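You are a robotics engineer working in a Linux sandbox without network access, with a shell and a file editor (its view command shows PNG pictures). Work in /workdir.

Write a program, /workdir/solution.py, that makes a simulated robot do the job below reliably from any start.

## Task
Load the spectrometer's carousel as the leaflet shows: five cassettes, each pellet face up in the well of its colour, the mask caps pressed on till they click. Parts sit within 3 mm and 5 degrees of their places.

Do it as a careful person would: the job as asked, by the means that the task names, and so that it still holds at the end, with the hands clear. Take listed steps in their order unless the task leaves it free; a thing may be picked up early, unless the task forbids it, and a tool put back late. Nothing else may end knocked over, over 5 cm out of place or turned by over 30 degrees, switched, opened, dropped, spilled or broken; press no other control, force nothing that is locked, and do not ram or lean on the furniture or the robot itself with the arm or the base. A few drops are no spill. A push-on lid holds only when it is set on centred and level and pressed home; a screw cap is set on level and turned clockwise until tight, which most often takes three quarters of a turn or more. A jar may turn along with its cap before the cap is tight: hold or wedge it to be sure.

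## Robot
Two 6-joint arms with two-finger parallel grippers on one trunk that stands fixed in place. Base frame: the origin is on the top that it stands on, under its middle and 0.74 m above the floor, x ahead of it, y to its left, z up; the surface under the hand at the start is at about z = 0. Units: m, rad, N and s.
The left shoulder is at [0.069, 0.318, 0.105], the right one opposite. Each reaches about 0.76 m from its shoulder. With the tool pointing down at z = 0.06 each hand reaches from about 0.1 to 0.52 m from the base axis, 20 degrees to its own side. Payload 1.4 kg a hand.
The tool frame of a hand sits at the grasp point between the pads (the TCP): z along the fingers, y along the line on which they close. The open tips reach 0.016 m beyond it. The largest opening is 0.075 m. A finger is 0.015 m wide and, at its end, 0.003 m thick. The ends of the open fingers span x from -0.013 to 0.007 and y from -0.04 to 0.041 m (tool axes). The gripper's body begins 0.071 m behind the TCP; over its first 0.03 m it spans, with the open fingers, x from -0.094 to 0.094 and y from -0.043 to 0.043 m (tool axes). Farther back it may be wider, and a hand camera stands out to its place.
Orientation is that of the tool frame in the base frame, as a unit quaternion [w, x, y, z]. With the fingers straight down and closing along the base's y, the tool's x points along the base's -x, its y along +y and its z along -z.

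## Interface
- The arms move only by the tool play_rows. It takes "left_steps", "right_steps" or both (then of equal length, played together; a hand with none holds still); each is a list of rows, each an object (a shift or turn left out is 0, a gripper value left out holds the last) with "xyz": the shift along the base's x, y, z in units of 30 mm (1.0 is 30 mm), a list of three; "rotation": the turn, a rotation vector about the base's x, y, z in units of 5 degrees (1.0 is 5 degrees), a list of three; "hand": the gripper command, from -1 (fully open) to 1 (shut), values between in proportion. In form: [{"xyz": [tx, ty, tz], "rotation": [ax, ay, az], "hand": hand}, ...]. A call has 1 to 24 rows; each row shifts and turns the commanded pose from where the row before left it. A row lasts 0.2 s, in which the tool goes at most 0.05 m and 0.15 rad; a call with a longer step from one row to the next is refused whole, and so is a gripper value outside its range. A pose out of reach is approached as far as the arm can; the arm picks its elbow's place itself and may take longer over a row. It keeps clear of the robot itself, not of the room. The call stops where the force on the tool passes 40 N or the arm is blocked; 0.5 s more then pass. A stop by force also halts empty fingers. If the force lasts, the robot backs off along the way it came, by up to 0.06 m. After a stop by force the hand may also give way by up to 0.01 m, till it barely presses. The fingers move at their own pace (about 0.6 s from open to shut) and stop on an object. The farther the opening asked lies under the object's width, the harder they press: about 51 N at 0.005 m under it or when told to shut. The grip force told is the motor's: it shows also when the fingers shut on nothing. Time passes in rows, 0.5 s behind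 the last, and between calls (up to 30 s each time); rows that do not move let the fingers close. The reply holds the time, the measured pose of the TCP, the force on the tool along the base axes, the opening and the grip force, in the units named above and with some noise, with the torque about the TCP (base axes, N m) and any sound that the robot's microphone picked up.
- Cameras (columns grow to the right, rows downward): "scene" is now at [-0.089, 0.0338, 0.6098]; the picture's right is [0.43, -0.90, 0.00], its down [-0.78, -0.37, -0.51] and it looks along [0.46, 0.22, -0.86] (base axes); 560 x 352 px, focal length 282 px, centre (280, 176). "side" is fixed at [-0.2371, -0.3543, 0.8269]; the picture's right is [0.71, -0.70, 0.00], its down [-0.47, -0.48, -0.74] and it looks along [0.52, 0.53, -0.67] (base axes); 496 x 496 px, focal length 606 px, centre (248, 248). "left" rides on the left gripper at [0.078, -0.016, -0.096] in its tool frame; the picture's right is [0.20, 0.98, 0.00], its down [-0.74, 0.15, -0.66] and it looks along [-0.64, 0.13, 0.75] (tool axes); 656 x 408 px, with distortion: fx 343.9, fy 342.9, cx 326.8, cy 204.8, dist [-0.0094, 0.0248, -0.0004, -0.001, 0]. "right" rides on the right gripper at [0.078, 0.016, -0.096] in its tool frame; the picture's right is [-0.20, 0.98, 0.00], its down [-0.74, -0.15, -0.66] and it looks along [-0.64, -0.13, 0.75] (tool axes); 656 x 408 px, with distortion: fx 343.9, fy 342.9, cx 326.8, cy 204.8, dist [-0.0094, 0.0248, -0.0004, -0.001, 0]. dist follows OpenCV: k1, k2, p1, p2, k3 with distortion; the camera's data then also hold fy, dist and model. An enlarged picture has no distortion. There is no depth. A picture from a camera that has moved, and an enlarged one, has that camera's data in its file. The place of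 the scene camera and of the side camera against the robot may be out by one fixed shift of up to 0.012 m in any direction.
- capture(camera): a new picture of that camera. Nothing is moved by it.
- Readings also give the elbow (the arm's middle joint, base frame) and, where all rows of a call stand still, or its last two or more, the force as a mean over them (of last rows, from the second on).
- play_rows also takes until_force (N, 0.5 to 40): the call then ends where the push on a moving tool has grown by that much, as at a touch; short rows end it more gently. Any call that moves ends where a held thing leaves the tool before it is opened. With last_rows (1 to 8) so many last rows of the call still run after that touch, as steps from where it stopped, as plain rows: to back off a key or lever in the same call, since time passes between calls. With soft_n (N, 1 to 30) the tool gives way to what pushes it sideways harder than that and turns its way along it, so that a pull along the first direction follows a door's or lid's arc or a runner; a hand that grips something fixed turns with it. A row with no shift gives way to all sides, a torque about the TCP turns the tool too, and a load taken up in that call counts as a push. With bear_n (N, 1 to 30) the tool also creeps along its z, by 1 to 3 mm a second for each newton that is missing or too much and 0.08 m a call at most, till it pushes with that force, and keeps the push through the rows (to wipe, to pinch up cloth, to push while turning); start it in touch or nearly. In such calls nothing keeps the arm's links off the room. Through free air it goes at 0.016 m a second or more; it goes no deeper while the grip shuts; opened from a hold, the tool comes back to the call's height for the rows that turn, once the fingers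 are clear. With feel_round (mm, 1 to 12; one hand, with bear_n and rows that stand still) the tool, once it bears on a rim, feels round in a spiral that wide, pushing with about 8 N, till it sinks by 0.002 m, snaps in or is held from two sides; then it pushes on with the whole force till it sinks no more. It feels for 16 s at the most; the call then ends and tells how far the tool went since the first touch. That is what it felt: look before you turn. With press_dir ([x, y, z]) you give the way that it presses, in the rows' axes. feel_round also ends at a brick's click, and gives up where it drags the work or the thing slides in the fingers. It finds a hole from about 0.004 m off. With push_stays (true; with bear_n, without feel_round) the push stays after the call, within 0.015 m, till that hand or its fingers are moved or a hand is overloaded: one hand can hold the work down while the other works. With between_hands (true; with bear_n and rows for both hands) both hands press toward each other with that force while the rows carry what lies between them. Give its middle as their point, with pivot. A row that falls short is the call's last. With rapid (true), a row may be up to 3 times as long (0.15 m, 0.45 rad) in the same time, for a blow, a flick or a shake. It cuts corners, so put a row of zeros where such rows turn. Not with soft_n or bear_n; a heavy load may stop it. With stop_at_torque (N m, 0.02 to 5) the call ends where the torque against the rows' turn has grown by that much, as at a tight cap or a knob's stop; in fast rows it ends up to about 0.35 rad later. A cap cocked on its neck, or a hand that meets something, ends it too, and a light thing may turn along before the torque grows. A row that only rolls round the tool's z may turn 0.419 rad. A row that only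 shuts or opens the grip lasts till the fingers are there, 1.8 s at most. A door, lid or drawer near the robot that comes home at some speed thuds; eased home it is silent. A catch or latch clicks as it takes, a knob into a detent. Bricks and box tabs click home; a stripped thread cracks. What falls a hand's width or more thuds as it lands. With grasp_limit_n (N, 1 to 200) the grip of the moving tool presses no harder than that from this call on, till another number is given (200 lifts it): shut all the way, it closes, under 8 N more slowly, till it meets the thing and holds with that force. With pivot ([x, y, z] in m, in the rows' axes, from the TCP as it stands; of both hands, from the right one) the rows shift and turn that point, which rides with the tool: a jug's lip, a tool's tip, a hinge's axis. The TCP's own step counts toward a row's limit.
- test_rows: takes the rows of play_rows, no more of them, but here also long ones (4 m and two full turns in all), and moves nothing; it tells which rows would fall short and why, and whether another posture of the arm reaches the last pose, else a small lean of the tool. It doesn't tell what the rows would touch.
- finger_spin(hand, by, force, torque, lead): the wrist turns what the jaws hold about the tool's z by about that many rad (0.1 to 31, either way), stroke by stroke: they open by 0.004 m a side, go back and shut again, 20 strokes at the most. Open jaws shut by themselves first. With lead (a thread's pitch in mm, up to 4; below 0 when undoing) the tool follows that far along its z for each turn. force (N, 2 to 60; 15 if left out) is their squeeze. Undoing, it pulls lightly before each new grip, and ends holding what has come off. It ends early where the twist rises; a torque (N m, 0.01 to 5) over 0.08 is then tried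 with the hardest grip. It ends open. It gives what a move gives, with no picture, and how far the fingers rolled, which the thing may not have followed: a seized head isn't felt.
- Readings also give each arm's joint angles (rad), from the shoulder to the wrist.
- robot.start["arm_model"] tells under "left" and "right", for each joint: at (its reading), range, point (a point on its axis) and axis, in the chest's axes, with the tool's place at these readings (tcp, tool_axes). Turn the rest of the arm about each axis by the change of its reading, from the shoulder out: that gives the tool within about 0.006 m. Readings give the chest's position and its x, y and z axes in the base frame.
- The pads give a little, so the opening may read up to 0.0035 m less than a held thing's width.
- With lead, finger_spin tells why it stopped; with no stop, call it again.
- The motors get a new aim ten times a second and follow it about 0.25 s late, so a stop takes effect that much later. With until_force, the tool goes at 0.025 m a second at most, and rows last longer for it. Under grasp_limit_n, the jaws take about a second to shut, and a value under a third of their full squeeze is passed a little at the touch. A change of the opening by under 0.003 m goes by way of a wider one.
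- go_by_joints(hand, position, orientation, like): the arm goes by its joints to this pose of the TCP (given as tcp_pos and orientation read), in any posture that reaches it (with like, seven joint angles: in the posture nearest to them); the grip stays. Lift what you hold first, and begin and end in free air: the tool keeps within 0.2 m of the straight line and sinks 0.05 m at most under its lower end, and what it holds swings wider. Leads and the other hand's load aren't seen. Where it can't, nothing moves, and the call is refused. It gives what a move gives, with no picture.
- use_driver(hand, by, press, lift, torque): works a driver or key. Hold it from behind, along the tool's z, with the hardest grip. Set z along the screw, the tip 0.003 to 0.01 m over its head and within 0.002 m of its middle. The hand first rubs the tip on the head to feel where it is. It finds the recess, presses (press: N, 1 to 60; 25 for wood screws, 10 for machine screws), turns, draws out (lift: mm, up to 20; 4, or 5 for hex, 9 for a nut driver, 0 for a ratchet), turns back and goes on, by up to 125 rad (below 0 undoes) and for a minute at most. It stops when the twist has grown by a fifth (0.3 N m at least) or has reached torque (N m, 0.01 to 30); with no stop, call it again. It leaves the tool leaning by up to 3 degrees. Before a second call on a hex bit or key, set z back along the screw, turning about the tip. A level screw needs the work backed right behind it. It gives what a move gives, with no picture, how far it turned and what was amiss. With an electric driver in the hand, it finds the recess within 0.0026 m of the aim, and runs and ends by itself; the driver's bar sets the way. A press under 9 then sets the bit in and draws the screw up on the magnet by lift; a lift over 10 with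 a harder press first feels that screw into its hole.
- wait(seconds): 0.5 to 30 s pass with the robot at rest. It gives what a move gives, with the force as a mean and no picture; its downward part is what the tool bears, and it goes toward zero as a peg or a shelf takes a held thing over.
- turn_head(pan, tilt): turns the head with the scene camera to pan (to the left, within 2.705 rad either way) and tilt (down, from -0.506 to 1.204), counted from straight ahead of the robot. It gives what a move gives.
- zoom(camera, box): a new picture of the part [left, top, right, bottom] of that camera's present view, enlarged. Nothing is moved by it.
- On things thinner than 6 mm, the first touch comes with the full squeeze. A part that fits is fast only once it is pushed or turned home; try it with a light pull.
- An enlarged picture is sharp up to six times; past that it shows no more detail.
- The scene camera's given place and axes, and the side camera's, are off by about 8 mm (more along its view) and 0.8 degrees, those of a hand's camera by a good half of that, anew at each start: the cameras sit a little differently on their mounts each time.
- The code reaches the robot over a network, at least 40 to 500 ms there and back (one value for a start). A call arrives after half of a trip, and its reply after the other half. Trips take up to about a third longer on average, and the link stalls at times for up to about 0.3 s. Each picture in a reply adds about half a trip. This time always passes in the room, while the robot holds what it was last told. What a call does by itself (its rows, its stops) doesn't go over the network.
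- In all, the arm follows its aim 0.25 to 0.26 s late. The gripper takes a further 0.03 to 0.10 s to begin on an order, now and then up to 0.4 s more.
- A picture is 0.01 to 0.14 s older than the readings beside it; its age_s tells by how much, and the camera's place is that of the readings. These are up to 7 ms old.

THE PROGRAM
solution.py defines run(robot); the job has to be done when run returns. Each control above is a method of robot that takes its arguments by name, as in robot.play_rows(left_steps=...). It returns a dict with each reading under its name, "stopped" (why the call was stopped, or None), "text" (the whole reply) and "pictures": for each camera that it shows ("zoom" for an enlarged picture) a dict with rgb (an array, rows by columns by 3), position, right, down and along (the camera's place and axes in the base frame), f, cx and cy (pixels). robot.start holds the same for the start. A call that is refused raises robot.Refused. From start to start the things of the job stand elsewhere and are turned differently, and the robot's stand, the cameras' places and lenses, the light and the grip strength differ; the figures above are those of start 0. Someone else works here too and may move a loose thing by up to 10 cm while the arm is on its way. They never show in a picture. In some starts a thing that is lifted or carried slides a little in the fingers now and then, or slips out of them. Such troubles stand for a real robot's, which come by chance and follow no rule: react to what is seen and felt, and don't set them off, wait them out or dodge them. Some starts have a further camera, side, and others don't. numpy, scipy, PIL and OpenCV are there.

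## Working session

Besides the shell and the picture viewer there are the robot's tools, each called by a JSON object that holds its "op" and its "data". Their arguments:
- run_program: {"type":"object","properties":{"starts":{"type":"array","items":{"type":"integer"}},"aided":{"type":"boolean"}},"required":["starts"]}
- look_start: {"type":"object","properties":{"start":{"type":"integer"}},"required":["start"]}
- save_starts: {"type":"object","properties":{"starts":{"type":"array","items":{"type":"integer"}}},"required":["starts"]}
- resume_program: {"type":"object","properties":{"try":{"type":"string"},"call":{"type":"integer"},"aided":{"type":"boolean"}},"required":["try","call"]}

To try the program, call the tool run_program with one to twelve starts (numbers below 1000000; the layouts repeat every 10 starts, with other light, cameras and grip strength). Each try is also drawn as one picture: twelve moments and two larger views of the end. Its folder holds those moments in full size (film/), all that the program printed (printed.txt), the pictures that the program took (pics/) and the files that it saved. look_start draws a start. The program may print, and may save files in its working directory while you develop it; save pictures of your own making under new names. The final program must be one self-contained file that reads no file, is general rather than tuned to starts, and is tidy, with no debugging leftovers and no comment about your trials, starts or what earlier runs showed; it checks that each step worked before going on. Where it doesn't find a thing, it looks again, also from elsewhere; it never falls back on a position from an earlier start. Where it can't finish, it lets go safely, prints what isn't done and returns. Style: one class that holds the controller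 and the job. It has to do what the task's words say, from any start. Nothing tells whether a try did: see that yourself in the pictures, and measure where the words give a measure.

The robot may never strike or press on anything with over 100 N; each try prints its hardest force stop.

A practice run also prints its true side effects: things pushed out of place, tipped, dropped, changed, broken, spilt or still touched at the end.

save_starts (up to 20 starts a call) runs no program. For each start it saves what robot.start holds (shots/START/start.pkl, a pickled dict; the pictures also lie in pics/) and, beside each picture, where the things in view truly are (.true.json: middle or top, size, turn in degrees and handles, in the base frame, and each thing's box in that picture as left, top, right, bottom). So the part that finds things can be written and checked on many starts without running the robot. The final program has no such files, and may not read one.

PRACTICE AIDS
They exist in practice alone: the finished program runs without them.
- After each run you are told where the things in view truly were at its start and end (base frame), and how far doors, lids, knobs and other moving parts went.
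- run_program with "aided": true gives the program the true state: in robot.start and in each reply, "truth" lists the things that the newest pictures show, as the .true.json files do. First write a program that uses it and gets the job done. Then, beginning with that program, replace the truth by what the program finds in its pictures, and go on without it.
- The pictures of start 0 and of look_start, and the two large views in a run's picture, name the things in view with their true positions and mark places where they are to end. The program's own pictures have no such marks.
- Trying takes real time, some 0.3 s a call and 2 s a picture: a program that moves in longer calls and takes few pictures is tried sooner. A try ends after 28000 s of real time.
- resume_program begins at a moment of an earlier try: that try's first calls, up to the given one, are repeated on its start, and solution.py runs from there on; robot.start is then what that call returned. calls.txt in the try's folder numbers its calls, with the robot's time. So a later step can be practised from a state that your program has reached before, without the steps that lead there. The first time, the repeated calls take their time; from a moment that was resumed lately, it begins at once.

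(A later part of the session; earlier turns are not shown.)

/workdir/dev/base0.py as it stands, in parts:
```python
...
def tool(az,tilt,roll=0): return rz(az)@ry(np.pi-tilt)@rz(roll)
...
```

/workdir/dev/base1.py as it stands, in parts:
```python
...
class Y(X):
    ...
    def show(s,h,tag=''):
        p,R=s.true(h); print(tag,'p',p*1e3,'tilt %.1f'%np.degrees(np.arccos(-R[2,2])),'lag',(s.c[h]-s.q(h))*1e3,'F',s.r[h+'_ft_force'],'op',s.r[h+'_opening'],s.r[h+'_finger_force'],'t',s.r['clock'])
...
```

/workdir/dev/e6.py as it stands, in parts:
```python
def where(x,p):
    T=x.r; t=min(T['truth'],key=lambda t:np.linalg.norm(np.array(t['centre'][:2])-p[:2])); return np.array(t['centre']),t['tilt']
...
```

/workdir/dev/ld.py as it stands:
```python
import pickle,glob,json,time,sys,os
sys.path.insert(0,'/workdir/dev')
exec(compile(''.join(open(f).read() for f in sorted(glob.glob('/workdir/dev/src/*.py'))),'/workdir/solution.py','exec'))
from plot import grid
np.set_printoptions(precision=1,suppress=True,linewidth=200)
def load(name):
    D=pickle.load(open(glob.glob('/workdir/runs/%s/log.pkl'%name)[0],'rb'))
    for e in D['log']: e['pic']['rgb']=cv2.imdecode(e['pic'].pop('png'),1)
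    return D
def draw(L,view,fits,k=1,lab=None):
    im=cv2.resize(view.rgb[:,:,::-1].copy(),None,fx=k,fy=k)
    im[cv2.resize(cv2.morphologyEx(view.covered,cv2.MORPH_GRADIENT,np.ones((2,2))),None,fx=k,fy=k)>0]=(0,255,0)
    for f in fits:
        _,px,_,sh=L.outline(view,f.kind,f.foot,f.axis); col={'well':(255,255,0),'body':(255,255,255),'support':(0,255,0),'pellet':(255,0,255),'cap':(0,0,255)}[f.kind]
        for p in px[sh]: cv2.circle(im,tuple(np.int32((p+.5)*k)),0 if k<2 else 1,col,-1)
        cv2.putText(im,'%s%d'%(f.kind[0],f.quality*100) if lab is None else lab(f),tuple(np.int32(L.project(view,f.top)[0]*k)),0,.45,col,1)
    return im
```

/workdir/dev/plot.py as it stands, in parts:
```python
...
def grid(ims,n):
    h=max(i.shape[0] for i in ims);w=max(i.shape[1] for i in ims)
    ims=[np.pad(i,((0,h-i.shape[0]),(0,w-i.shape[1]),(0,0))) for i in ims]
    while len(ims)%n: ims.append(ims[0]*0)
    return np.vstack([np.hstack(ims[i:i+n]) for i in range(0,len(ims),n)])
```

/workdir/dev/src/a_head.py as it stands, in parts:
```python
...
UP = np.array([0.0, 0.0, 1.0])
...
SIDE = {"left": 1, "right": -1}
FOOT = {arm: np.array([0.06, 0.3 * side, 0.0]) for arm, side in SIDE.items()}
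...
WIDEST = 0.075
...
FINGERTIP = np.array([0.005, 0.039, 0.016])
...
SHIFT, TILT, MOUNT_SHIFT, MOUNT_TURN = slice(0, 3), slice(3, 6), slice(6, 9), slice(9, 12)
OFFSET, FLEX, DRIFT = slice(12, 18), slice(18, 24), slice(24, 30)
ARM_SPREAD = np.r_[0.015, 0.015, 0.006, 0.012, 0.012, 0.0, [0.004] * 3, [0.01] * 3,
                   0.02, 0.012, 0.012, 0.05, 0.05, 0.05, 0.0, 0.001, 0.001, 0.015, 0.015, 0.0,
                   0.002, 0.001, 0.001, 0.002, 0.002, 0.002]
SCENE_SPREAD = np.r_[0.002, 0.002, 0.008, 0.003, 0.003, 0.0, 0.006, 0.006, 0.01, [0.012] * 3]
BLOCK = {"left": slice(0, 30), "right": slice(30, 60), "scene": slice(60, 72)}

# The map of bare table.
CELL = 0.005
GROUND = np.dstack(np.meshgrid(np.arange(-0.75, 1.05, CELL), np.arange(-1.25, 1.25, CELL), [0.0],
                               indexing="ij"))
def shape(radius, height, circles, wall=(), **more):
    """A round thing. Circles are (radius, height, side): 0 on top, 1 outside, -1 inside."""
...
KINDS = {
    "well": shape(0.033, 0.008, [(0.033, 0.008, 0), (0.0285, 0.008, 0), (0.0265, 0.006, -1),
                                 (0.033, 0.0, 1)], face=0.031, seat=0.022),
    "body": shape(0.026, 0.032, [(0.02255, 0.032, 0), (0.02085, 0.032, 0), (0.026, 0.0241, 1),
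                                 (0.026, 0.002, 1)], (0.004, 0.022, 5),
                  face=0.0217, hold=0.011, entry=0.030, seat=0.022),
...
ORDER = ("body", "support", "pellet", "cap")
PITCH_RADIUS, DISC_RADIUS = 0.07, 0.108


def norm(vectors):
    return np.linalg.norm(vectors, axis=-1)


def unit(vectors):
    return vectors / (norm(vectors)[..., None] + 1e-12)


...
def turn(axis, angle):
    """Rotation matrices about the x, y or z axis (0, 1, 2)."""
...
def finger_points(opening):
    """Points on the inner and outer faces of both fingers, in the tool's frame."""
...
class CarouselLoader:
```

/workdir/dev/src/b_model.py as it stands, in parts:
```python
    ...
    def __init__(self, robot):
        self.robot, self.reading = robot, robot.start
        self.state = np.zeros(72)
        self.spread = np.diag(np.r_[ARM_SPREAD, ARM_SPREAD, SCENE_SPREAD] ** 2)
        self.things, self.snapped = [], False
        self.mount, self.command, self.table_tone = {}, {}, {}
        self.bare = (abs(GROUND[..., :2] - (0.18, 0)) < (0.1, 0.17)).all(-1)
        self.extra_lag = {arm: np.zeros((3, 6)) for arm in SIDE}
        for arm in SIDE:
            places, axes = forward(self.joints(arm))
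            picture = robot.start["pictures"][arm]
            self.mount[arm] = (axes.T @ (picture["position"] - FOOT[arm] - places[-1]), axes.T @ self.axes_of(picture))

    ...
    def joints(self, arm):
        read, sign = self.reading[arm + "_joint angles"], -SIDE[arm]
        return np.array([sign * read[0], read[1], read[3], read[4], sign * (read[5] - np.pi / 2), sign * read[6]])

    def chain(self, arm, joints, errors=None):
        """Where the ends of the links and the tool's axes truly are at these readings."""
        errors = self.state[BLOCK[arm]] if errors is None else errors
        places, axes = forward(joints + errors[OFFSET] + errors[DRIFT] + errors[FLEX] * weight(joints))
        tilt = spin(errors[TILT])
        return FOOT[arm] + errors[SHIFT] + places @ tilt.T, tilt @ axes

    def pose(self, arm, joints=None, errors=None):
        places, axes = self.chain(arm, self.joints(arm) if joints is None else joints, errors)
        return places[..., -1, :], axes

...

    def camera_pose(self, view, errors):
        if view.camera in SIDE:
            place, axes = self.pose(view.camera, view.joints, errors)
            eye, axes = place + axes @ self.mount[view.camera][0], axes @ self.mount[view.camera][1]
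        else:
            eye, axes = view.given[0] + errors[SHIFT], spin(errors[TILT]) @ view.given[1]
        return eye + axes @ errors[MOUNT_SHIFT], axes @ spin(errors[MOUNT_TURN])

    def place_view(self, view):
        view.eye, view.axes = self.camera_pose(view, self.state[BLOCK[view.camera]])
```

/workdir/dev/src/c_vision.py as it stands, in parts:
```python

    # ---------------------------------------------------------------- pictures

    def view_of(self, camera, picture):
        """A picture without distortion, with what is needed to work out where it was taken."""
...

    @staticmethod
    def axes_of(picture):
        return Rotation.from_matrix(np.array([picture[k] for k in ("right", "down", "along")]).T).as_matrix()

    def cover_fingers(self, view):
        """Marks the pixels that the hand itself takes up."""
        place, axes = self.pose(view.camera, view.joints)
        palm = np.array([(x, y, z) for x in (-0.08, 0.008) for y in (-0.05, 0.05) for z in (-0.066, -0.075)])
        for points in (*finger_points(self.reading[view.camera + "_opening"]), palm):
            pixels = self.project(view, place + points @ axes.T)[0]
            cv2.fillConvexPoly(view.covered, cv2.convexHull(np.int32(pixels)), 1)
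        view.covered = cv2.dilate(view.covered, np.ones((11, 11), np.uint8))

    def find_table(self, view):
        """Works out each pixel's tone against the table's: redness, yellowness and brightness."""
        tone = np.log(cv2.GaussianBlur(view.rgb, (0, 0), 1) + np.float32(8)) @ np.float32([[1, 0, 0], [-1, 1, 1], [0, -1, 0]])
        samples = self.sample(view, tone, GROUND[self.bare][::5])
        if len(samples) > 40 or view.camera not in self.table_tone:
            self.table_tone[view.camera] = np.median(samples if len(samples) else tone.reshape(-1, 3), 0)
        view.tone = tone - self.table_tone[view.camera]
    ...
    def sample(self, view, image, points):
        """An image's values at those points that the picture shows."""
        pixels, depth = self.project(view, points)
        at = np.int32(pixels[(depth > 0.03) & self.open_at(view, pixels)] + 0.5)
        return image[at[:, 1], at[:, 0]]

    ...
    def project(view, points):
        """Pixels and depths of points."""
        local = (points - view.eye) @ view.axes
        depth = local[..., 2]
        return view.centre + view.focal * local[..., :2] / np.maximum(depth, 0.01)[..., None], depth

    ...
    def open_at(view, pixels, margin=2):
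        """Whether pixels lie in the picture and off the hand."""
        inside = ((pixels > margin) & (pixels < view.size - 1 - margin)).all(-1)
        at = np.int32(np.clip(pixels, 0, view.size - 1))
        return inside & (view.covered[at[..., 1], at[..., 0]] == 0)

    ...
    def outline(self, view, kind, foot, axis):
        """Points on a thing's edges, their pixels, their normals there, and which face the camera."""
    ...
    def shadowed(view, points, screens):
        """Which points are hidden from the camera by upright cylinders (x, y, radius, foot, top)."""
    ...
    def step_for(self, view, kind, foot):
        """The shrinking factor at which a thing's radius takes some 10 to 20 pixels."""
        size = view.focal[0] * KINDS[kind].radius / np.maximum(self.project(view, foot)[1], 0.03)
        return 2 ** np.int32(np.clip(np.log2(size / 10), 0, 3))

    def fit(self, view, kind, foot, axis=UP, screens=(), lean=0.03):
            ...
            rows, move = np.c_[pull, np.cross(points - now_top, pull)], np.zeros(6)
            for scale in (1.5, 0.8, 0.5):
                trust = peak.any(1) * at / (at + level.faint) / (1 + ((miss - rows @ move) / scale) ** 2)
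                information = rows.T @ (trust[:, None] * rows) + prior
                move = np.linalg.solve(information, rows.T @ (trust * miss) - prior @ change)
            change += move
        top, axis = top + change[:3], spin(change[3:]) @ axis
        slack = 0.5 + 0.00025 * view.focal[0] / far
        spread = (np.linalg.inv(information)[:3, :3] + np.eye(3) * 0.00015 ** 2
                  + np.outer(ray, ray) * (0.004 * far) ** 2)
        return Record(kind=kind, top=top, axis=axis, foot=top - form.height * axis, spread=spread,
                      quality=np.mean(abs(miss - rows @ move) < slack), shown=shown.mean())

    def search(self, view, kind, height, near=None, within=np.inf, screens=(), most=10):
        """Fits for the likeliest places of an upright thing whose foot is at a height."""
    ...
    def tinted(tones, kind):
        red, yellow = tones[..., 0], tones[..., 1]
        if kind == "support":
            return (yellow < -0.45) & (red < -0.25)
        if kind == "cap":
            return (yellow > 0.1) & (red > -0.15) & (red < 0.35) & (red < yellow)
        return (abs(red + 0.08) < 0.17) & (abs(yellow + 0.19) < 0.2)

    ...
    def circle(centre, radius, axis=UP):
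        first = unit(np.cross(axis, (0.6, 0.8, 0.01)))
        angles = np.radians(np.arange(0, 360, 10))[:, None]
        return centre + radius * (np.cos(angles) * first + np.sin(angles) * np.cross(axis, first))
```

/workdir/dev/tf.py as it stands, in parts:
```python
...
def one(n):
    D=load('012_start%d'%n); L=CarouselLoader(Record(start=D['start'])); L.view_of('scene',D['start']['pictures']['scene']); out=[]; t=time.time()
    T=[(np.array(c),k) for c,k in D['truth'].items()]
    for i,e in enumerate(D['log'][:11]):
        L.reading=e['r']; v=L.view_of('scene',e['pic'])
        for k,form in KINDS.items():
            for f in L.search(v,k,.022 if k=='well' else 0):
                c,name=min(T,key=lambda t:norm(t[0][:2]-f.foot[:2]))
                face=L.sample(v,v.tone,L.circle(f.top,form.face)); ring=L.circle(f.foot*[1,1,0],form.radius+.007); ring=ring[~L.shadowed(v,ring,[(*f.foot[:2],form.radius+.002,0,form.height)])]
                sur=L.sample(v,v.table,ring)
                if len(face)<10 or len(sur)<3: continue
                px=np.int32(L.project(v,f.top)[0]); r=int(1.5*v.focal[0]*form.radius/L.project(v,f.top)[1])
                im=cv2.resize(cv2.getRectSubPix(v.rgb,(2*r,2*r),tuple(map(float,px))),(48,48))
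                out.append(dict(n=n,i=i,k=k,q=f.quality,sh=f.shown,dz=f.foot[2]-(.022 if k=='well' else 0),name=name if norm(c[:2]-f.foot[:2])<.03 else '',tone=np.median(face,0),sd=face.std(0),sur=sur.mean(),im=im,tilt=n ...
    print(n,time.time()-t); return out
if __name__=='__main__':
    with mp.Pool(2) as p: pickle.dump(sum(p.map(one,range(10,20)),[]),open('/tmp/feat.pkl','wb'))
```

View /workdir/m.png

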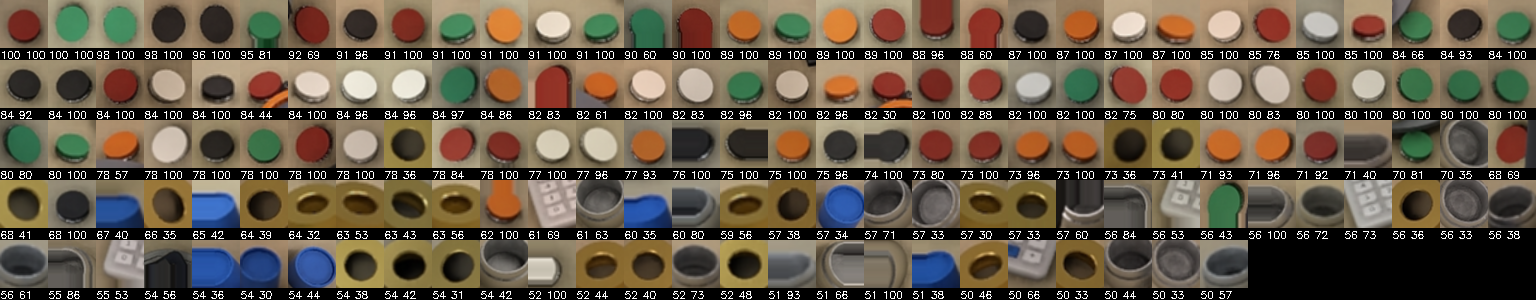

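```bash
cd /workdir/dev; python3 - <<'E'
s=open('src/a_head.py').read()
s=s.replace("CELL = 0.005","CELL = 0.01")
s=s.replace('''PITCH_RADIUS, DISC_RADIUS = 0.07, 0.108
''','''PITCH_RADIUS, DISC_RADIUS = 0.07, 0.108

# Redness, yellowness and brightness against the table's.
TONES = {"green": (-0.72, 0.16, -0.17), "black": (-0.03, -0.16, -1.15), "orange": (0.45, 0.56, -0.22),
         "white": (-0.06, -0.13, 0.33), "red": (0.74, -0.03, -0.9)}
''')
open('src/a_head.py','w').write(s)
s=open('src/b_model.py').read()
s=s.replace('''        self.extra_lag =''','''        self.doubt = np.ones(GROUND.shape[:2])
        self.held = dict.fromkeys(SIDE)
        self.brightest = dict.fromkeys(SIDE, 0)
        self.extra_lag =''')
s=s.replace('''    def camera_pose(''','''    @staticmethod
    def hand_points(opening):
        """Balls (x, y, z, radius) that fill the hand, in the tool's frame."""
        fingers = np.pad(np.vstack(finger_points(opening)), ((0, 0), (0, 1)))
        palm = [(x, y, -0.073, 0.018) for x in (-0.085, -0.044, -0.003) for y in (-0.028, 0, 0.028)]
        motor = [(-0.044, 0, z, 0.034) for z in (-0.11, -0.14, -0.17)]
        stalk = [(x, 0, -0.12, 0.014) for x in (0.0, 0.03, 0.06)]
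        return np.vstack([fingers, palm, motor, stalk])

    def body(self, arm, joints, opening=WIDEST):
        """Balls that fill the hand, what it holds and, last, the links: their centres and radii."""
        places, axes = self.chain(arm, joints)
        balls = np.vstack([self.hand_points(opening), (0.091, -0.019 * SIDE[arm], -0.111, 0.019)])
        centres = places[..., -1:, :] + balls[:, :3] @ np.swapaxes(axes, -1, -2)
        shares = np.linspace(0.2, 1, 5)[:, None]
        links = [places[..., j:j + 1, :] * (1 - shares) + places[..., j + 1:j + 2, :] * shares for j in (2, 1, 0)]
        return np.concatenate([centres, *links], -2), np.r_[balls[:, 3], [0.042] * 15]

    def camera_pose(''')
open('src/b_model.py','w').write(s)
s=open('src/c_vision.py').read()
s=s.replace('''        view.covered = cv2.dilate(view.covered, np.ones((11, 11), np.uint8))''','''        slack = np.sqrt(self.spread[BLOCK[view.camera], BLOCK[view.camera]][MOUNT_SHIFT, MOUNT_SHIFT].trace())
        view.covered = cv2.dilate(view.covered, np.ones((2 * int(2 + 1500 * slack) + 1,) * 2, np.uint8))''')
s+='''
    def colour_of(self, view, fit):
        """The colour of a fitted thing, or None where it doesn't look like its kind."""
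        form = KINDS[fit.kind]
        face = self.sample(view, view.tone, self.circle(fit.top, form.face, fit.axis))
        if len(face) < 8:
            return None
        if fit.kind not in ("well", "pellet"):
            return "plain" if self.tinted(face, fit.kind).mean() > 0.4 else None
        if fit.kind == "pellet":
            face = np.vstack([face, self.sample(view, view.tone, self.circle(fit.top, 0.0125, fit.axis))])
        shares = {name: np.mean(norm((face - tone) / (0.33, 0.27, 0.5)) < 1) for name, tone in TONES.items()}
        name = max(shares, key=shares.get)
        if name == "white" and np.percentile(face[:, 2], 70) < 0.0:
            return None
        if fit.kind == "pellet" and np.median(abs(face[:, 2] - np.median(face[:, 2]))) > 0.05:
            return None
        return name if shares[name] > (0.7 if fit.kind == "pellet" else 0.35) else None

    def table_around(self, view, fit):
        """The share of table among what shows round a thing's foot."""
        form = KINDS[fit.kind]
        ring = self.circle(fit.foot, form.radius + 0.007)
        ring = ring[~self.shadowed(view, ring, [(*fit.foot[:2], form.radius + 0.002, fit.foot[2], fit.top[2])])]
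        return self.sample(view, view.table, ring).sum() / max(len(ring), 1)
'''
open('src/c_vision.py','w').write(s)
E
cat > src/d_map.py <<'E'

    # ---------------------------------------------------------------- the map and its filter

    def foot(self, thing):
        return np.r_[self.state[thing.slot], thing.height]

    def top(self, thing):
        return self.foot(thing) + KINDS[thing.kind].height * thing.axis

    def set_down(self, thing, foot, spread, axis=UP):
        """Enters a thing in the map at a place that is known within a spread."""
        if thing.slot is None:
            thing.slot = slice(len(self.state), len(self.state) + 2)
            self.state, self.spread = np.pad(self.state, (0, 2)), np.pad(self.spread, (0, 2))
        self.state[thing.slot], thing.height, thing.axis = foot[:2], foot[2], axis
        self.spread[thing.slot], self.spread[:, thing.slot] = 0, 0
        self.spread[thing.slot, thing.slot] = np.eye(2) * spread ** 2
        self.forget(thing)
        self.things.append(thing)

    def forget(self, thing):
        self.things = [other for other in self.things if other is not thing]

    def loose(self, kind):
        return [thing for thing in self.things if thing.kind == kind and thing.well is None]

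    def sensitivity(self, view, point, slot):
        """How a point's seeming place moves with the filter's state; with no slot it rides with the tool."""
        arm = point - view.eye
        rows = np.zeros((3, len(self.state)))
        block = rows[:, BLOCK[view.camera]]
        block[:] = np.cross(arm, view.turns).T - view.shifts.T
        if slot is None:
            block[:, :MOUNT_SHIFT.start] = block[:, MOUNT_TURN.stop:] = 0
        else:
            rows[:2, slot] = np.eye(2)
        return rows

    def correct(self, view, expected, seen, spread, slot=None, trial=False):
        """Takes in where a point was seen, unless that is too far off; tells how far, in deviations."""
        rows = self.sensitivity(view, expected, slot)
        cross = self.spread @ rows.T
        weights = np.linalg.inv(1.005 * rows @ cross + spread)
        surprise = np.sqrt((seen - expected) @ weights @ (seen - expected))
        if surprise < GATE and not trial:
            self.state += cross @ weights @ (seen - expected)
            self.spread -= cross @ weights @ cross.T
            self.spread = (self.spread + self.spread.T) / 2
            self.place_view(view)
        return surprise

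    def begin_view(self, view):
        """Renews the errors that change from pose to pose and works out what each does to the camera."""
        block = BLOCK[view.camera]
        drift = np.arange(72)[block][DRIFT if view.camera in SIDE else TILT]
        fresh = ARM_SPREAD[DRIFT] if view.camera in SIDE else SCENE_SPREAD[TILT]
        kept = 0.0
        if view.camera in SIDE and self.last_view[view.camera]:
            kept = 0.95 * np.exp(-norm(view.joints - self.last_view[view.camera].joints) / 0.5)
        self.state[drift] *= kept
        self.spread[drift] *= kept
        self.spread[:, drift] *= kept
        self.spread[drift, drift] += (1 - kept ** 2) * fresh ** 2
        self.last_view[view.camera] = view
        self.place_view(view)
        nudged = [self.camera_pose(view, self.state[block] + nudge) for nudge in 1e-6 * np.eye(block.stop - block.start)]
        view.shifts = np.array([eye - view.eye for eye, _ in nudged]) / 1e-6
        view.turns = Rotation.from_matrix([axes @ view.axes.T for _, axes in nudged]).as_rotvec() / 1e-6

    def cylinder(self, thing):
        """An upright cylinder (x, y, radius, foot, top) round a thing."""
        form = KINDS[thing.kind]
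        middle, lean = self.foot(thing) + form.height / 2 * thing.axis, norm(thing.axis[:2])
        half = form.height / 2 * abs(thing.axis[2]) + form.radius * lean
        return (*middle[:2], np.hypot(form.radius, form.height / 2 * lean), middle[2] - half, middle[2] + half)

    def fixtures(self):
        """Cylinders round the carousel and round the robot's pole and feet."""
        found = [(0, 0, 0.055, 0, 0.06)]
        found += [(0.01 - 0.3 * z, 0, 0.036, z - 0.02, z + 0.02) for z in np.arange(0.06, 0.6, 0.04)]
        for arm in SIDE:
            x, y = (FOOT[arm] + self.state[BLOCK[arm]][SHIFT])[:2]
            found += [(x, y, 0.045, 0, 0.135)]
            found += [(x + dx, y + dy, 0.014, 0, 0.006) for dx in (-0.024, 0, 0.024) for dy in np.linspace(-0.088, 0.088, 10)]
        wells = self.loose("well")
        if len(wells) == 5:
            centre = self.carousel()
            found += [(*centre[:2], DISC_RADIUS, 0, 0.022), (*centre[:2], 0.02, 0, 0.032)]
            red = unit(next(self.foot(well) for well in wells if well.colour == "red") - centre)
            for corner in turn(2, np.pi / 4 + np.arange(4) * np.pi / 2) @ red:
                found += [(*(centre + far * corner)[:2], (0.136 - far) * 0.72, 0, 0.012) for far in (0.1, 0.116, 0.127)]
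        return found

    def carousel(self):
        return np.mean([self.foot(well) for well in self.loose("well")], 0)

    def arm_cylinders(self, arm):
        centres, radii = self.body(arm, self.joints(arm))
        return [(x, y, radius, z - radius, z + radius) for (x, y, z), radius in zip(centres, radii) if radius > 0.015] + \
               [(x, y, 0.03, z - 0.02, z + 0.02) for x, y, z in centres[radii == 0][::6]]

    def screens(self, view):
        """Cylinders that may hide things from a camera, apart from the things themselves."""
        found = [cylinder for cylinder in self.fixtures() if cylinder[4] > 0.015]
        for arm in SIDE:
            if arm != view.camera:
                found += self.arm_cylinders(arm)
            if self.held[arm]:
                form, (foot, _) = KINDS[self.held[arm].part.kind], self.held_pose(arm)
                found.append((*foot[:2], form.radius + 0.002, foot[2] - 0.001, foot[2] + form.height + 0.001))
        return found

    def held_pose(self, arm):
        place, axes = self.pose(arm)
        return place + axes @ self.held[arm].foot, axes @ self.held[arm].axis

    def match(self, view, thing):
        """Looks for a thing where it is expected. Returns its fit, if any, and how much of it should show."""
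        form, foot, top = KINDS[thing.kind], self.foot(thing), self.top(thing)
        depth = self.project(view, top)[1]
        if not 0.04 < depth < view.focal[0] * form.radius / 6.5:
            return None, 0
        points, _, _, shown = self.outline(view, thing.kind, foot, thing.axis)
        screens = view.screens + [self.cylinder(other) for other in self.things if other is not thing]
        if shown.mean() < 0.25 or (share := np.mean(shown & ~self.shadowed(view, points, screens))) < 0.25:
            return None, 0
        rows = self.sensitivity(view, top, thing.slot)
        unsure = 3 * np.sqrt(np.linalg.eigvalsh(view.axes[:, :2].T @ rows @ self.spread @ rows.T @ view.axes[:, :2])[1])
        if unsure * view.focal[0] / depth < 2.5 * self.step_for(view, thing.kind, foot) or thing.axis[2] < 0.99:
            fits = [self.fit(view, thing.kind, foot, thing.axis, screens)]
        elif share > 0.45:
            within = min(0.08, unsure * norm(view.eye - top) / (view.eye - top)[2])
            fits = self.search(view, thing.kind, thing.height, foot, within, screens, most=3)
        else:
            return None, 0
        fits = [fit for fit in fits if fit and fit.quality > (0.42 if share > 0.6 else 0.55)
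                and self.colour_of(view, fit) == thing.colour]
        for fit in fits:
            fit.surprise = self.correct(view, top, fit.top, fit.spread, thing.slot, trial=True)
        fits = [fit for fit in fits if fit.surprise < GATE]
        return min(fits, key=lambda fit: fit.surprise ** 2 - 20 * fit.quality, default=None), share

    def observe(self, view, discover=()):
        """Corrects the map with a picture, drops what has gone and enters new things of the given kinds."""
        self.begin_view(view)
        view.screens, view.seen = self.screens(view), []
        missed = []
        for thing in sorted(self.things, key=lambda thing: (thing.colour == "plain", norm(self.foot(thing) - view.eye))):
            fit, share = self.match(view, thing)
            if fit:
                self.correct(view, self.top(thing), fit.top, fit.spread, thing.slot)
                thing.score, thing.fit = min(thing.score + 1, 4), fit
                view.seen.append(thing)
            elif share > 0.5 and thing.well is None:
                missed.append((thing, share))
        for thing, share in missed:
            face = self.sample(view, view.table, self.circle(self.top(thing), KINDS[thing.kind].face, thing.axis))
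            thing.score -= 4 if face.sum() > 27 and thing.kind != "well" else share > 0.85
            if thing.score <= 0 and view.seen:
                self.lose(thing)
        for kind in discover:
            self.discover(view, kind)
        self.map_table(view, bool(discover))

    def lose(self, thing):
        self.forget(thing)
        self.doubt += np.exp(-(norm(GROUND - self.foot(thing)) / 0.12) ** 2)

    def discover(self, view, kind):
        form = KINDS[kind]
        height = form.seat if kind == "well" else 0.0
        for fit in sorted(self.search(view, kind, height), key=lambda fit: -fit.quality):
            if fit.quality < 0.54 or fit.shown < 0.6:
                continue
            fit = self.fit(view, kind, fit.foot)
            colour = fit and self.colour_of(view, fit)
            if not colour or fit.quality < 0.54 or (kind != "well" and self.table_around(view, fit) < 0.25):
                continue
            foot = view.eye + (fit.top - view.eye) * (view.eye[2] - height - form.height) / (view.eye - fit.top)[2]
            foot[2] = height
            rivals = [thing for thing in self.things if thing.kind == kind and thing.colour == colour != "plain"
                      or norm((self.foot(thing) - foot)[:2]) < 0.8 * (form.radius + KINDS[thing.kind].radius)]
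            if any(thing.well or thing.score > 1 or any(thing is other for other in view.seen) for thing in rivals):
                continue
            thing = Record(kind=kind, colour=colour, slot=None, well=None, score=1, fit=fit, stack=[], failures=0)
            self.set_down(thing, foot, 0.1)
            if self.correct(view, self.top(thing), fit.top, fit.spread, thing.slot) >= GATE:
                rivals = [thing]
            view.seen.append(thing)
            for rival in rivals:
                self.forget(rival)

    def map_table(self, view, searched):
        """Notes where the picture shows bare table, and lowers the doubt wherever it was searched."""
        pixels, depth = self.project(view, GROUND)
        cells = np.nonzero((depth > 0.05) & (depth < view.focal[0] / 450) & self.open_at(view, pixels, 8))
        table = cv2.morphologyEx(np.uint8(view.table), cv2.MORPH_OPEN, np.ones((9, 9), np.uint8))
        bare = self.sample(view, table, GROUND[cells]) > 0
        self.bare[cells] |= bare
        if searched:
            hidden = self.shadowed(view, GROUND[cells], view.screens + [self.cylinder(thing) for thing in self.things])
            self.doubt[cells] *= np.where(bare, 0.02, np.where(hidden, 0.9, 0.2))

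    def find_fingertips(self, view):
        """Ties the hand's camera to its fingertips, which stay dark in every picture."""
        place, axes = self.pose(view.camera, view.joints)
        dark = np.float32(self.brightest[view.camera] < -0.75)
        for side in (-1, 1):
            tip = place + axes @ (FINGERTIP * (1, side, 1))
            pixel, depth = self.project(view, tip)
            left, top = np.int32(pixel) - 40
            count, labels, boxes, _ = cv2.connectedComponentsWithStats(np.uint8(dark[top:top + 90, left:left + 80]))
            fingers = [k for k in range(1, count) if boxes[k, 1] > 0 and boxes[k, 1] + boxes[k, 3] == 90]
            if fingers:
                rows, columns = np.nonzero(labels == max(fingers, key=lambda k: boxes[k, 4]))
                end = rows < rows.min() + 4
                found = np.array([left + columns[end].mean(), top + rows[end].mean() - 1.5])
                ray = view.axes @ np.r_[(found - view.centre) / view.focal, 1]
                self.correct(view, tip, view.eye + depth * ray, np.eye(3) * 0.0004 ** 2 + np.outer(ray, ray))

    def look(self, camera, discover=(), box=None):
        reply = self.robot.zoom(camera=camera, box=box) if box else self.robot.capture(camera=camera)
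        view = self.view_of(camera, reply["pictures"]["zoom" if box else camera])
        self.observe(view, discover)
        return view
E
python3 - <<'E'
s=open('/workdir/dev/src/a_head.py').read()
s=s.replace('''BLOCK = {''','''GATE = 4.5
BLOCK = {''').replace("0.003, 0.003, 0.0, 0.006, 0.006, 0.01,","0.002, 0.002, 0.002, 0.006, 0.006, 0.01,")
open('/workdir/dev/src/a_head.py','w').write(s)
s=open('/workdir/dev/src/b_model.py').read()
s=s.replace("        self.held = dict.fromkeys(SIDE)\n","        self.held, self.last_view = dict.fromkeys(SIDE), dict.fromkeys(SIDE)\n")
open('/workdir/dev/src/b_model.py','w').write(s)
s=open('/workdir/dev/src/c_vision.py').read()
s=s.replace('''        spread = (np.linalg.inv(information)[:3, :3] + np.eye(3) * 0.00015 ** 2
                  + np.outer(ray, ray) * (0.004 * far) ** 2)''','''        pixel = far / view.focal[0]
        spread = (np.linalg.inv(information)[:3, :3] + np.eye(3) * (0.00015 ** 2 + (0.5 * pixel) ** 2)
                  + np.outer(ray, ray) * (far * (0.003 + 0.25 * pixel / form.radius)) ** 2)''')
open('/workdir/dev/src/c_vision.py','w').write(s)
E
cat > to.py <<'E'
from ld import *
import multiprocessing as mp,io,contextlib
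ALL=("cap","support","body","pellet","well")
def one(n):
    D=load('012_start%d'%n); L=CarouselLoader(Record(start=D['start'])); L.view_of('scene',D['start']['pictures']['scene']); t=time.time(); ims=[]; out=['== %d'%n]; cnt={'left':0,'right':0}
    for i,e in enumerate(D['log']):
        if e['tag']=='wide': continue
        L.reading=e['r']; v=L.view_of(e['cam'],e['pic']); before={id(x):x for x in L.things}
        L.observe(v,ALL if e['tag'] in('tile','low','fold','near') else ())
        lost=[x for k,x in before.items() if not any(x is y for y in L.things)]
        if lost: out.append(' %d lost %s'%(i,[(x.kind,x.colour,L.foot(x)[:2].round(3).tolist()) for x in lost]))
        if e['cam'] in SIDE and e['r'][e['cam']+'_opening']>.074:
            L.brightest[e['cam']]=np.maximum(L.brightest[e['cam']] if cnt[e['cam']] else -9,v.tone[...,2]); cnt[e['cam']]+=1
            if cnt[e['cam']]==4: L.find_fingertips(v)
        im=draw(L,v,[Record(kind=x.kind,foot=L.foot(x),top=L.top(x),axis=UP,quality=x.fit.quality) for x in v.seen]); cv2.putText(im,str(i),(5,20),0,.7,(0,255,255),2); ims.append(cv2.resize(im,(500,312),interpolation=cv2.INTER_AREA))
    cv2.imwrite('/tmp/o%d.png'%n,grid(ims[10:],4)); cv2.imwrite('/tmp/s%d.png'%n,grid(ims[:11],4))
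    A=[];B=[];miss=[]
    for c,name in D['truth'].items():
        k='pellet' if 'ore' in name else name.split()[-1]; c=np.array(c[:2]); G=[x for x in L.things if x.kind==k and norm(L.foot(x)[:2]-c)<.03 and (k!='pellet' or x.colour in name)]
        if G: A.append(L.foot(G[0])[:2]); B.append(c)
        else: miss.append((name,c.tolist()))
    A,B=np.array(A)@[1,1j],np.array(B)@[1,1j]; z=((B-B.mean())*(A-A.mean()).conj()).sum(); sc=abs(z)/(abs(A-A.mean())**2).sum(); z/=abs(z); f=lambda a:(a-A.mean())*z+B.mean(); res=abs(f(A)-B)*1e3
    out.append(' count %s scores %s miss %s'%([len(L.loose(k)) for k in KINDS],''.join(str(int(x.score)) for x in L.things),miss)); out.append(' res med %.1f max %.1f scale %.4f rot %.2f shift %s t %.0f'%(np.median(res),res.max(),sc,np.degrees(np.angle(z)),np.round(f(0)*1e3,1),time.time()-t))
    for arm in SIDE:
        if cnt[arm]>3:
            s=L.state[BLOCK[arm]]; b=f((FOOT[arm]+s[SHIFT])[:2]@[1,1j])-FOOT[arm][:2]@[1,1j]
            out.append(' %s base %s z %.1f tilt %s off %s flex %s mount %s %s'%(arm,np.round(b*1e3,1),s[2]*1e3,np.degrees(s[TILT][:2]),np.degrees(s[OFFSET]),s[FLEX][1:5]*1e3,s[MOUNT_SHIFT]*1e3,np.degrees(s[MOUNT_TURN])))
    L.last_view=None; L.robot=None; pickle.dump(L.__dict__,open('/tmp/L%d.pkl'%n,'wb'))
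    return '\n'.join(out)
if __name__=='__main__':
    with mp.Pool(2) as p:
        for o in p.imap(one,[int(a) for a in sys.argv[1:]]): print(o)
E
export OMP_NUM_THREADS=1 OPENBLAS_NUM_THREADS=1; time python3 to.py 10 11 12 13 2>&1 | tail -40
```

```text
== 10
 12 lost [('well', 'orange', [0.369, 0.264]), ('pellet', 'black', [0.24, 0.051])]
 17 lost [('pellet', 'black', [0.24, 0.052])]
 count [5, 5, 5, 5, 5] scores 4444444424444444443421121 miss []
 res med 0.6 max 1.5 scale 0.9989 rot 0.08 shift (3-5.7j) t 54
 left base (16.3+4.2j) z -2.2 tilt [ 0.4 -0.7] off [ 0.4  0.2  0.3  3.3  2.2 -1.8] flex [ 0.8  0.2 20.3  1.6] mount [ 0.5  0.1 -3.3] [ 0.6 -0.1 -0.2]
== 11
 6 lost [('pellet', 'white', [0.285, -0.358])]
 12 lost [('well', 'red', [0.388, 0.247])]
 count [5, 5, 5, 5, 5] scores 4444444444444444444444444 miss []
 res med 0.5 max 1.0 scale 1.0009 rot -0.06 shift (0.4+5.9j) t 53
 left base (0.8+2j) z -1.7 tilt [ 0.1 -0.4] off [ 0.4 -0.3  0.4 -0.5  1.4 -1.1] flex [ 0.8  0.4 10.8  1.4] mount [ 6.3  3.  -8.7] [-0.3 -0.6  0.7]
== 12
 9 lost [('pellet', 'red', [0.037, 0.087])]
 12 lost [('body', 'plain', [0.688, 0.567]), ('pellet', 'black', [0.294, -0.094])]
 13 lost [('well', 'black', [0.499, 0.193])]
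 count [5, 5, 5, 5, 5] scores 4444444444444444444433221 miss []
 res med 0.5 max 1.5 scale 0.9996 rot 0.05 shift (3.8-2.8j) t 50
 left base (-7.9+2.4j) z -1.1 tilt [ 0.3 -0.4] off [ 0.6 -0.2 -0.3 -1.6  2.3  1. ] flex [ 0.9  0.  13.9  2.4] mount [ 7.3  1.1 -5.7] [ 0.4 -0.2 -0. ]
== 13
 12 lost [('well', 'green', [0.295, 0.363]), ('well', 'white', [0.297, 0.23])]
 count [5, 2, 5, 5, 5] scores 3444444444444444444211 miss [('cassette body', [0.194, 0.365]), ('cassette body', [0.448, 0.783]), ('cassette body', [0.304, 0.731])]
 res med 0.5 max 2.2 scale 0.9984 rot 0.04 shift (-1.7+4.4j) t 55
 left base (11.8+0.3j) z -3.0 tilt [ 0.1 -0.9] off [-0.2  0.5 -0.   2.6 -0.2  0.2] flex [ 0.8  0.  11.6 -1.8] mount [ 1.6 -3.9  2.7] [ 0.  -0.2  0.3]
real	1m51.940s
user	3m22.773s
sys	0m5.606s
```

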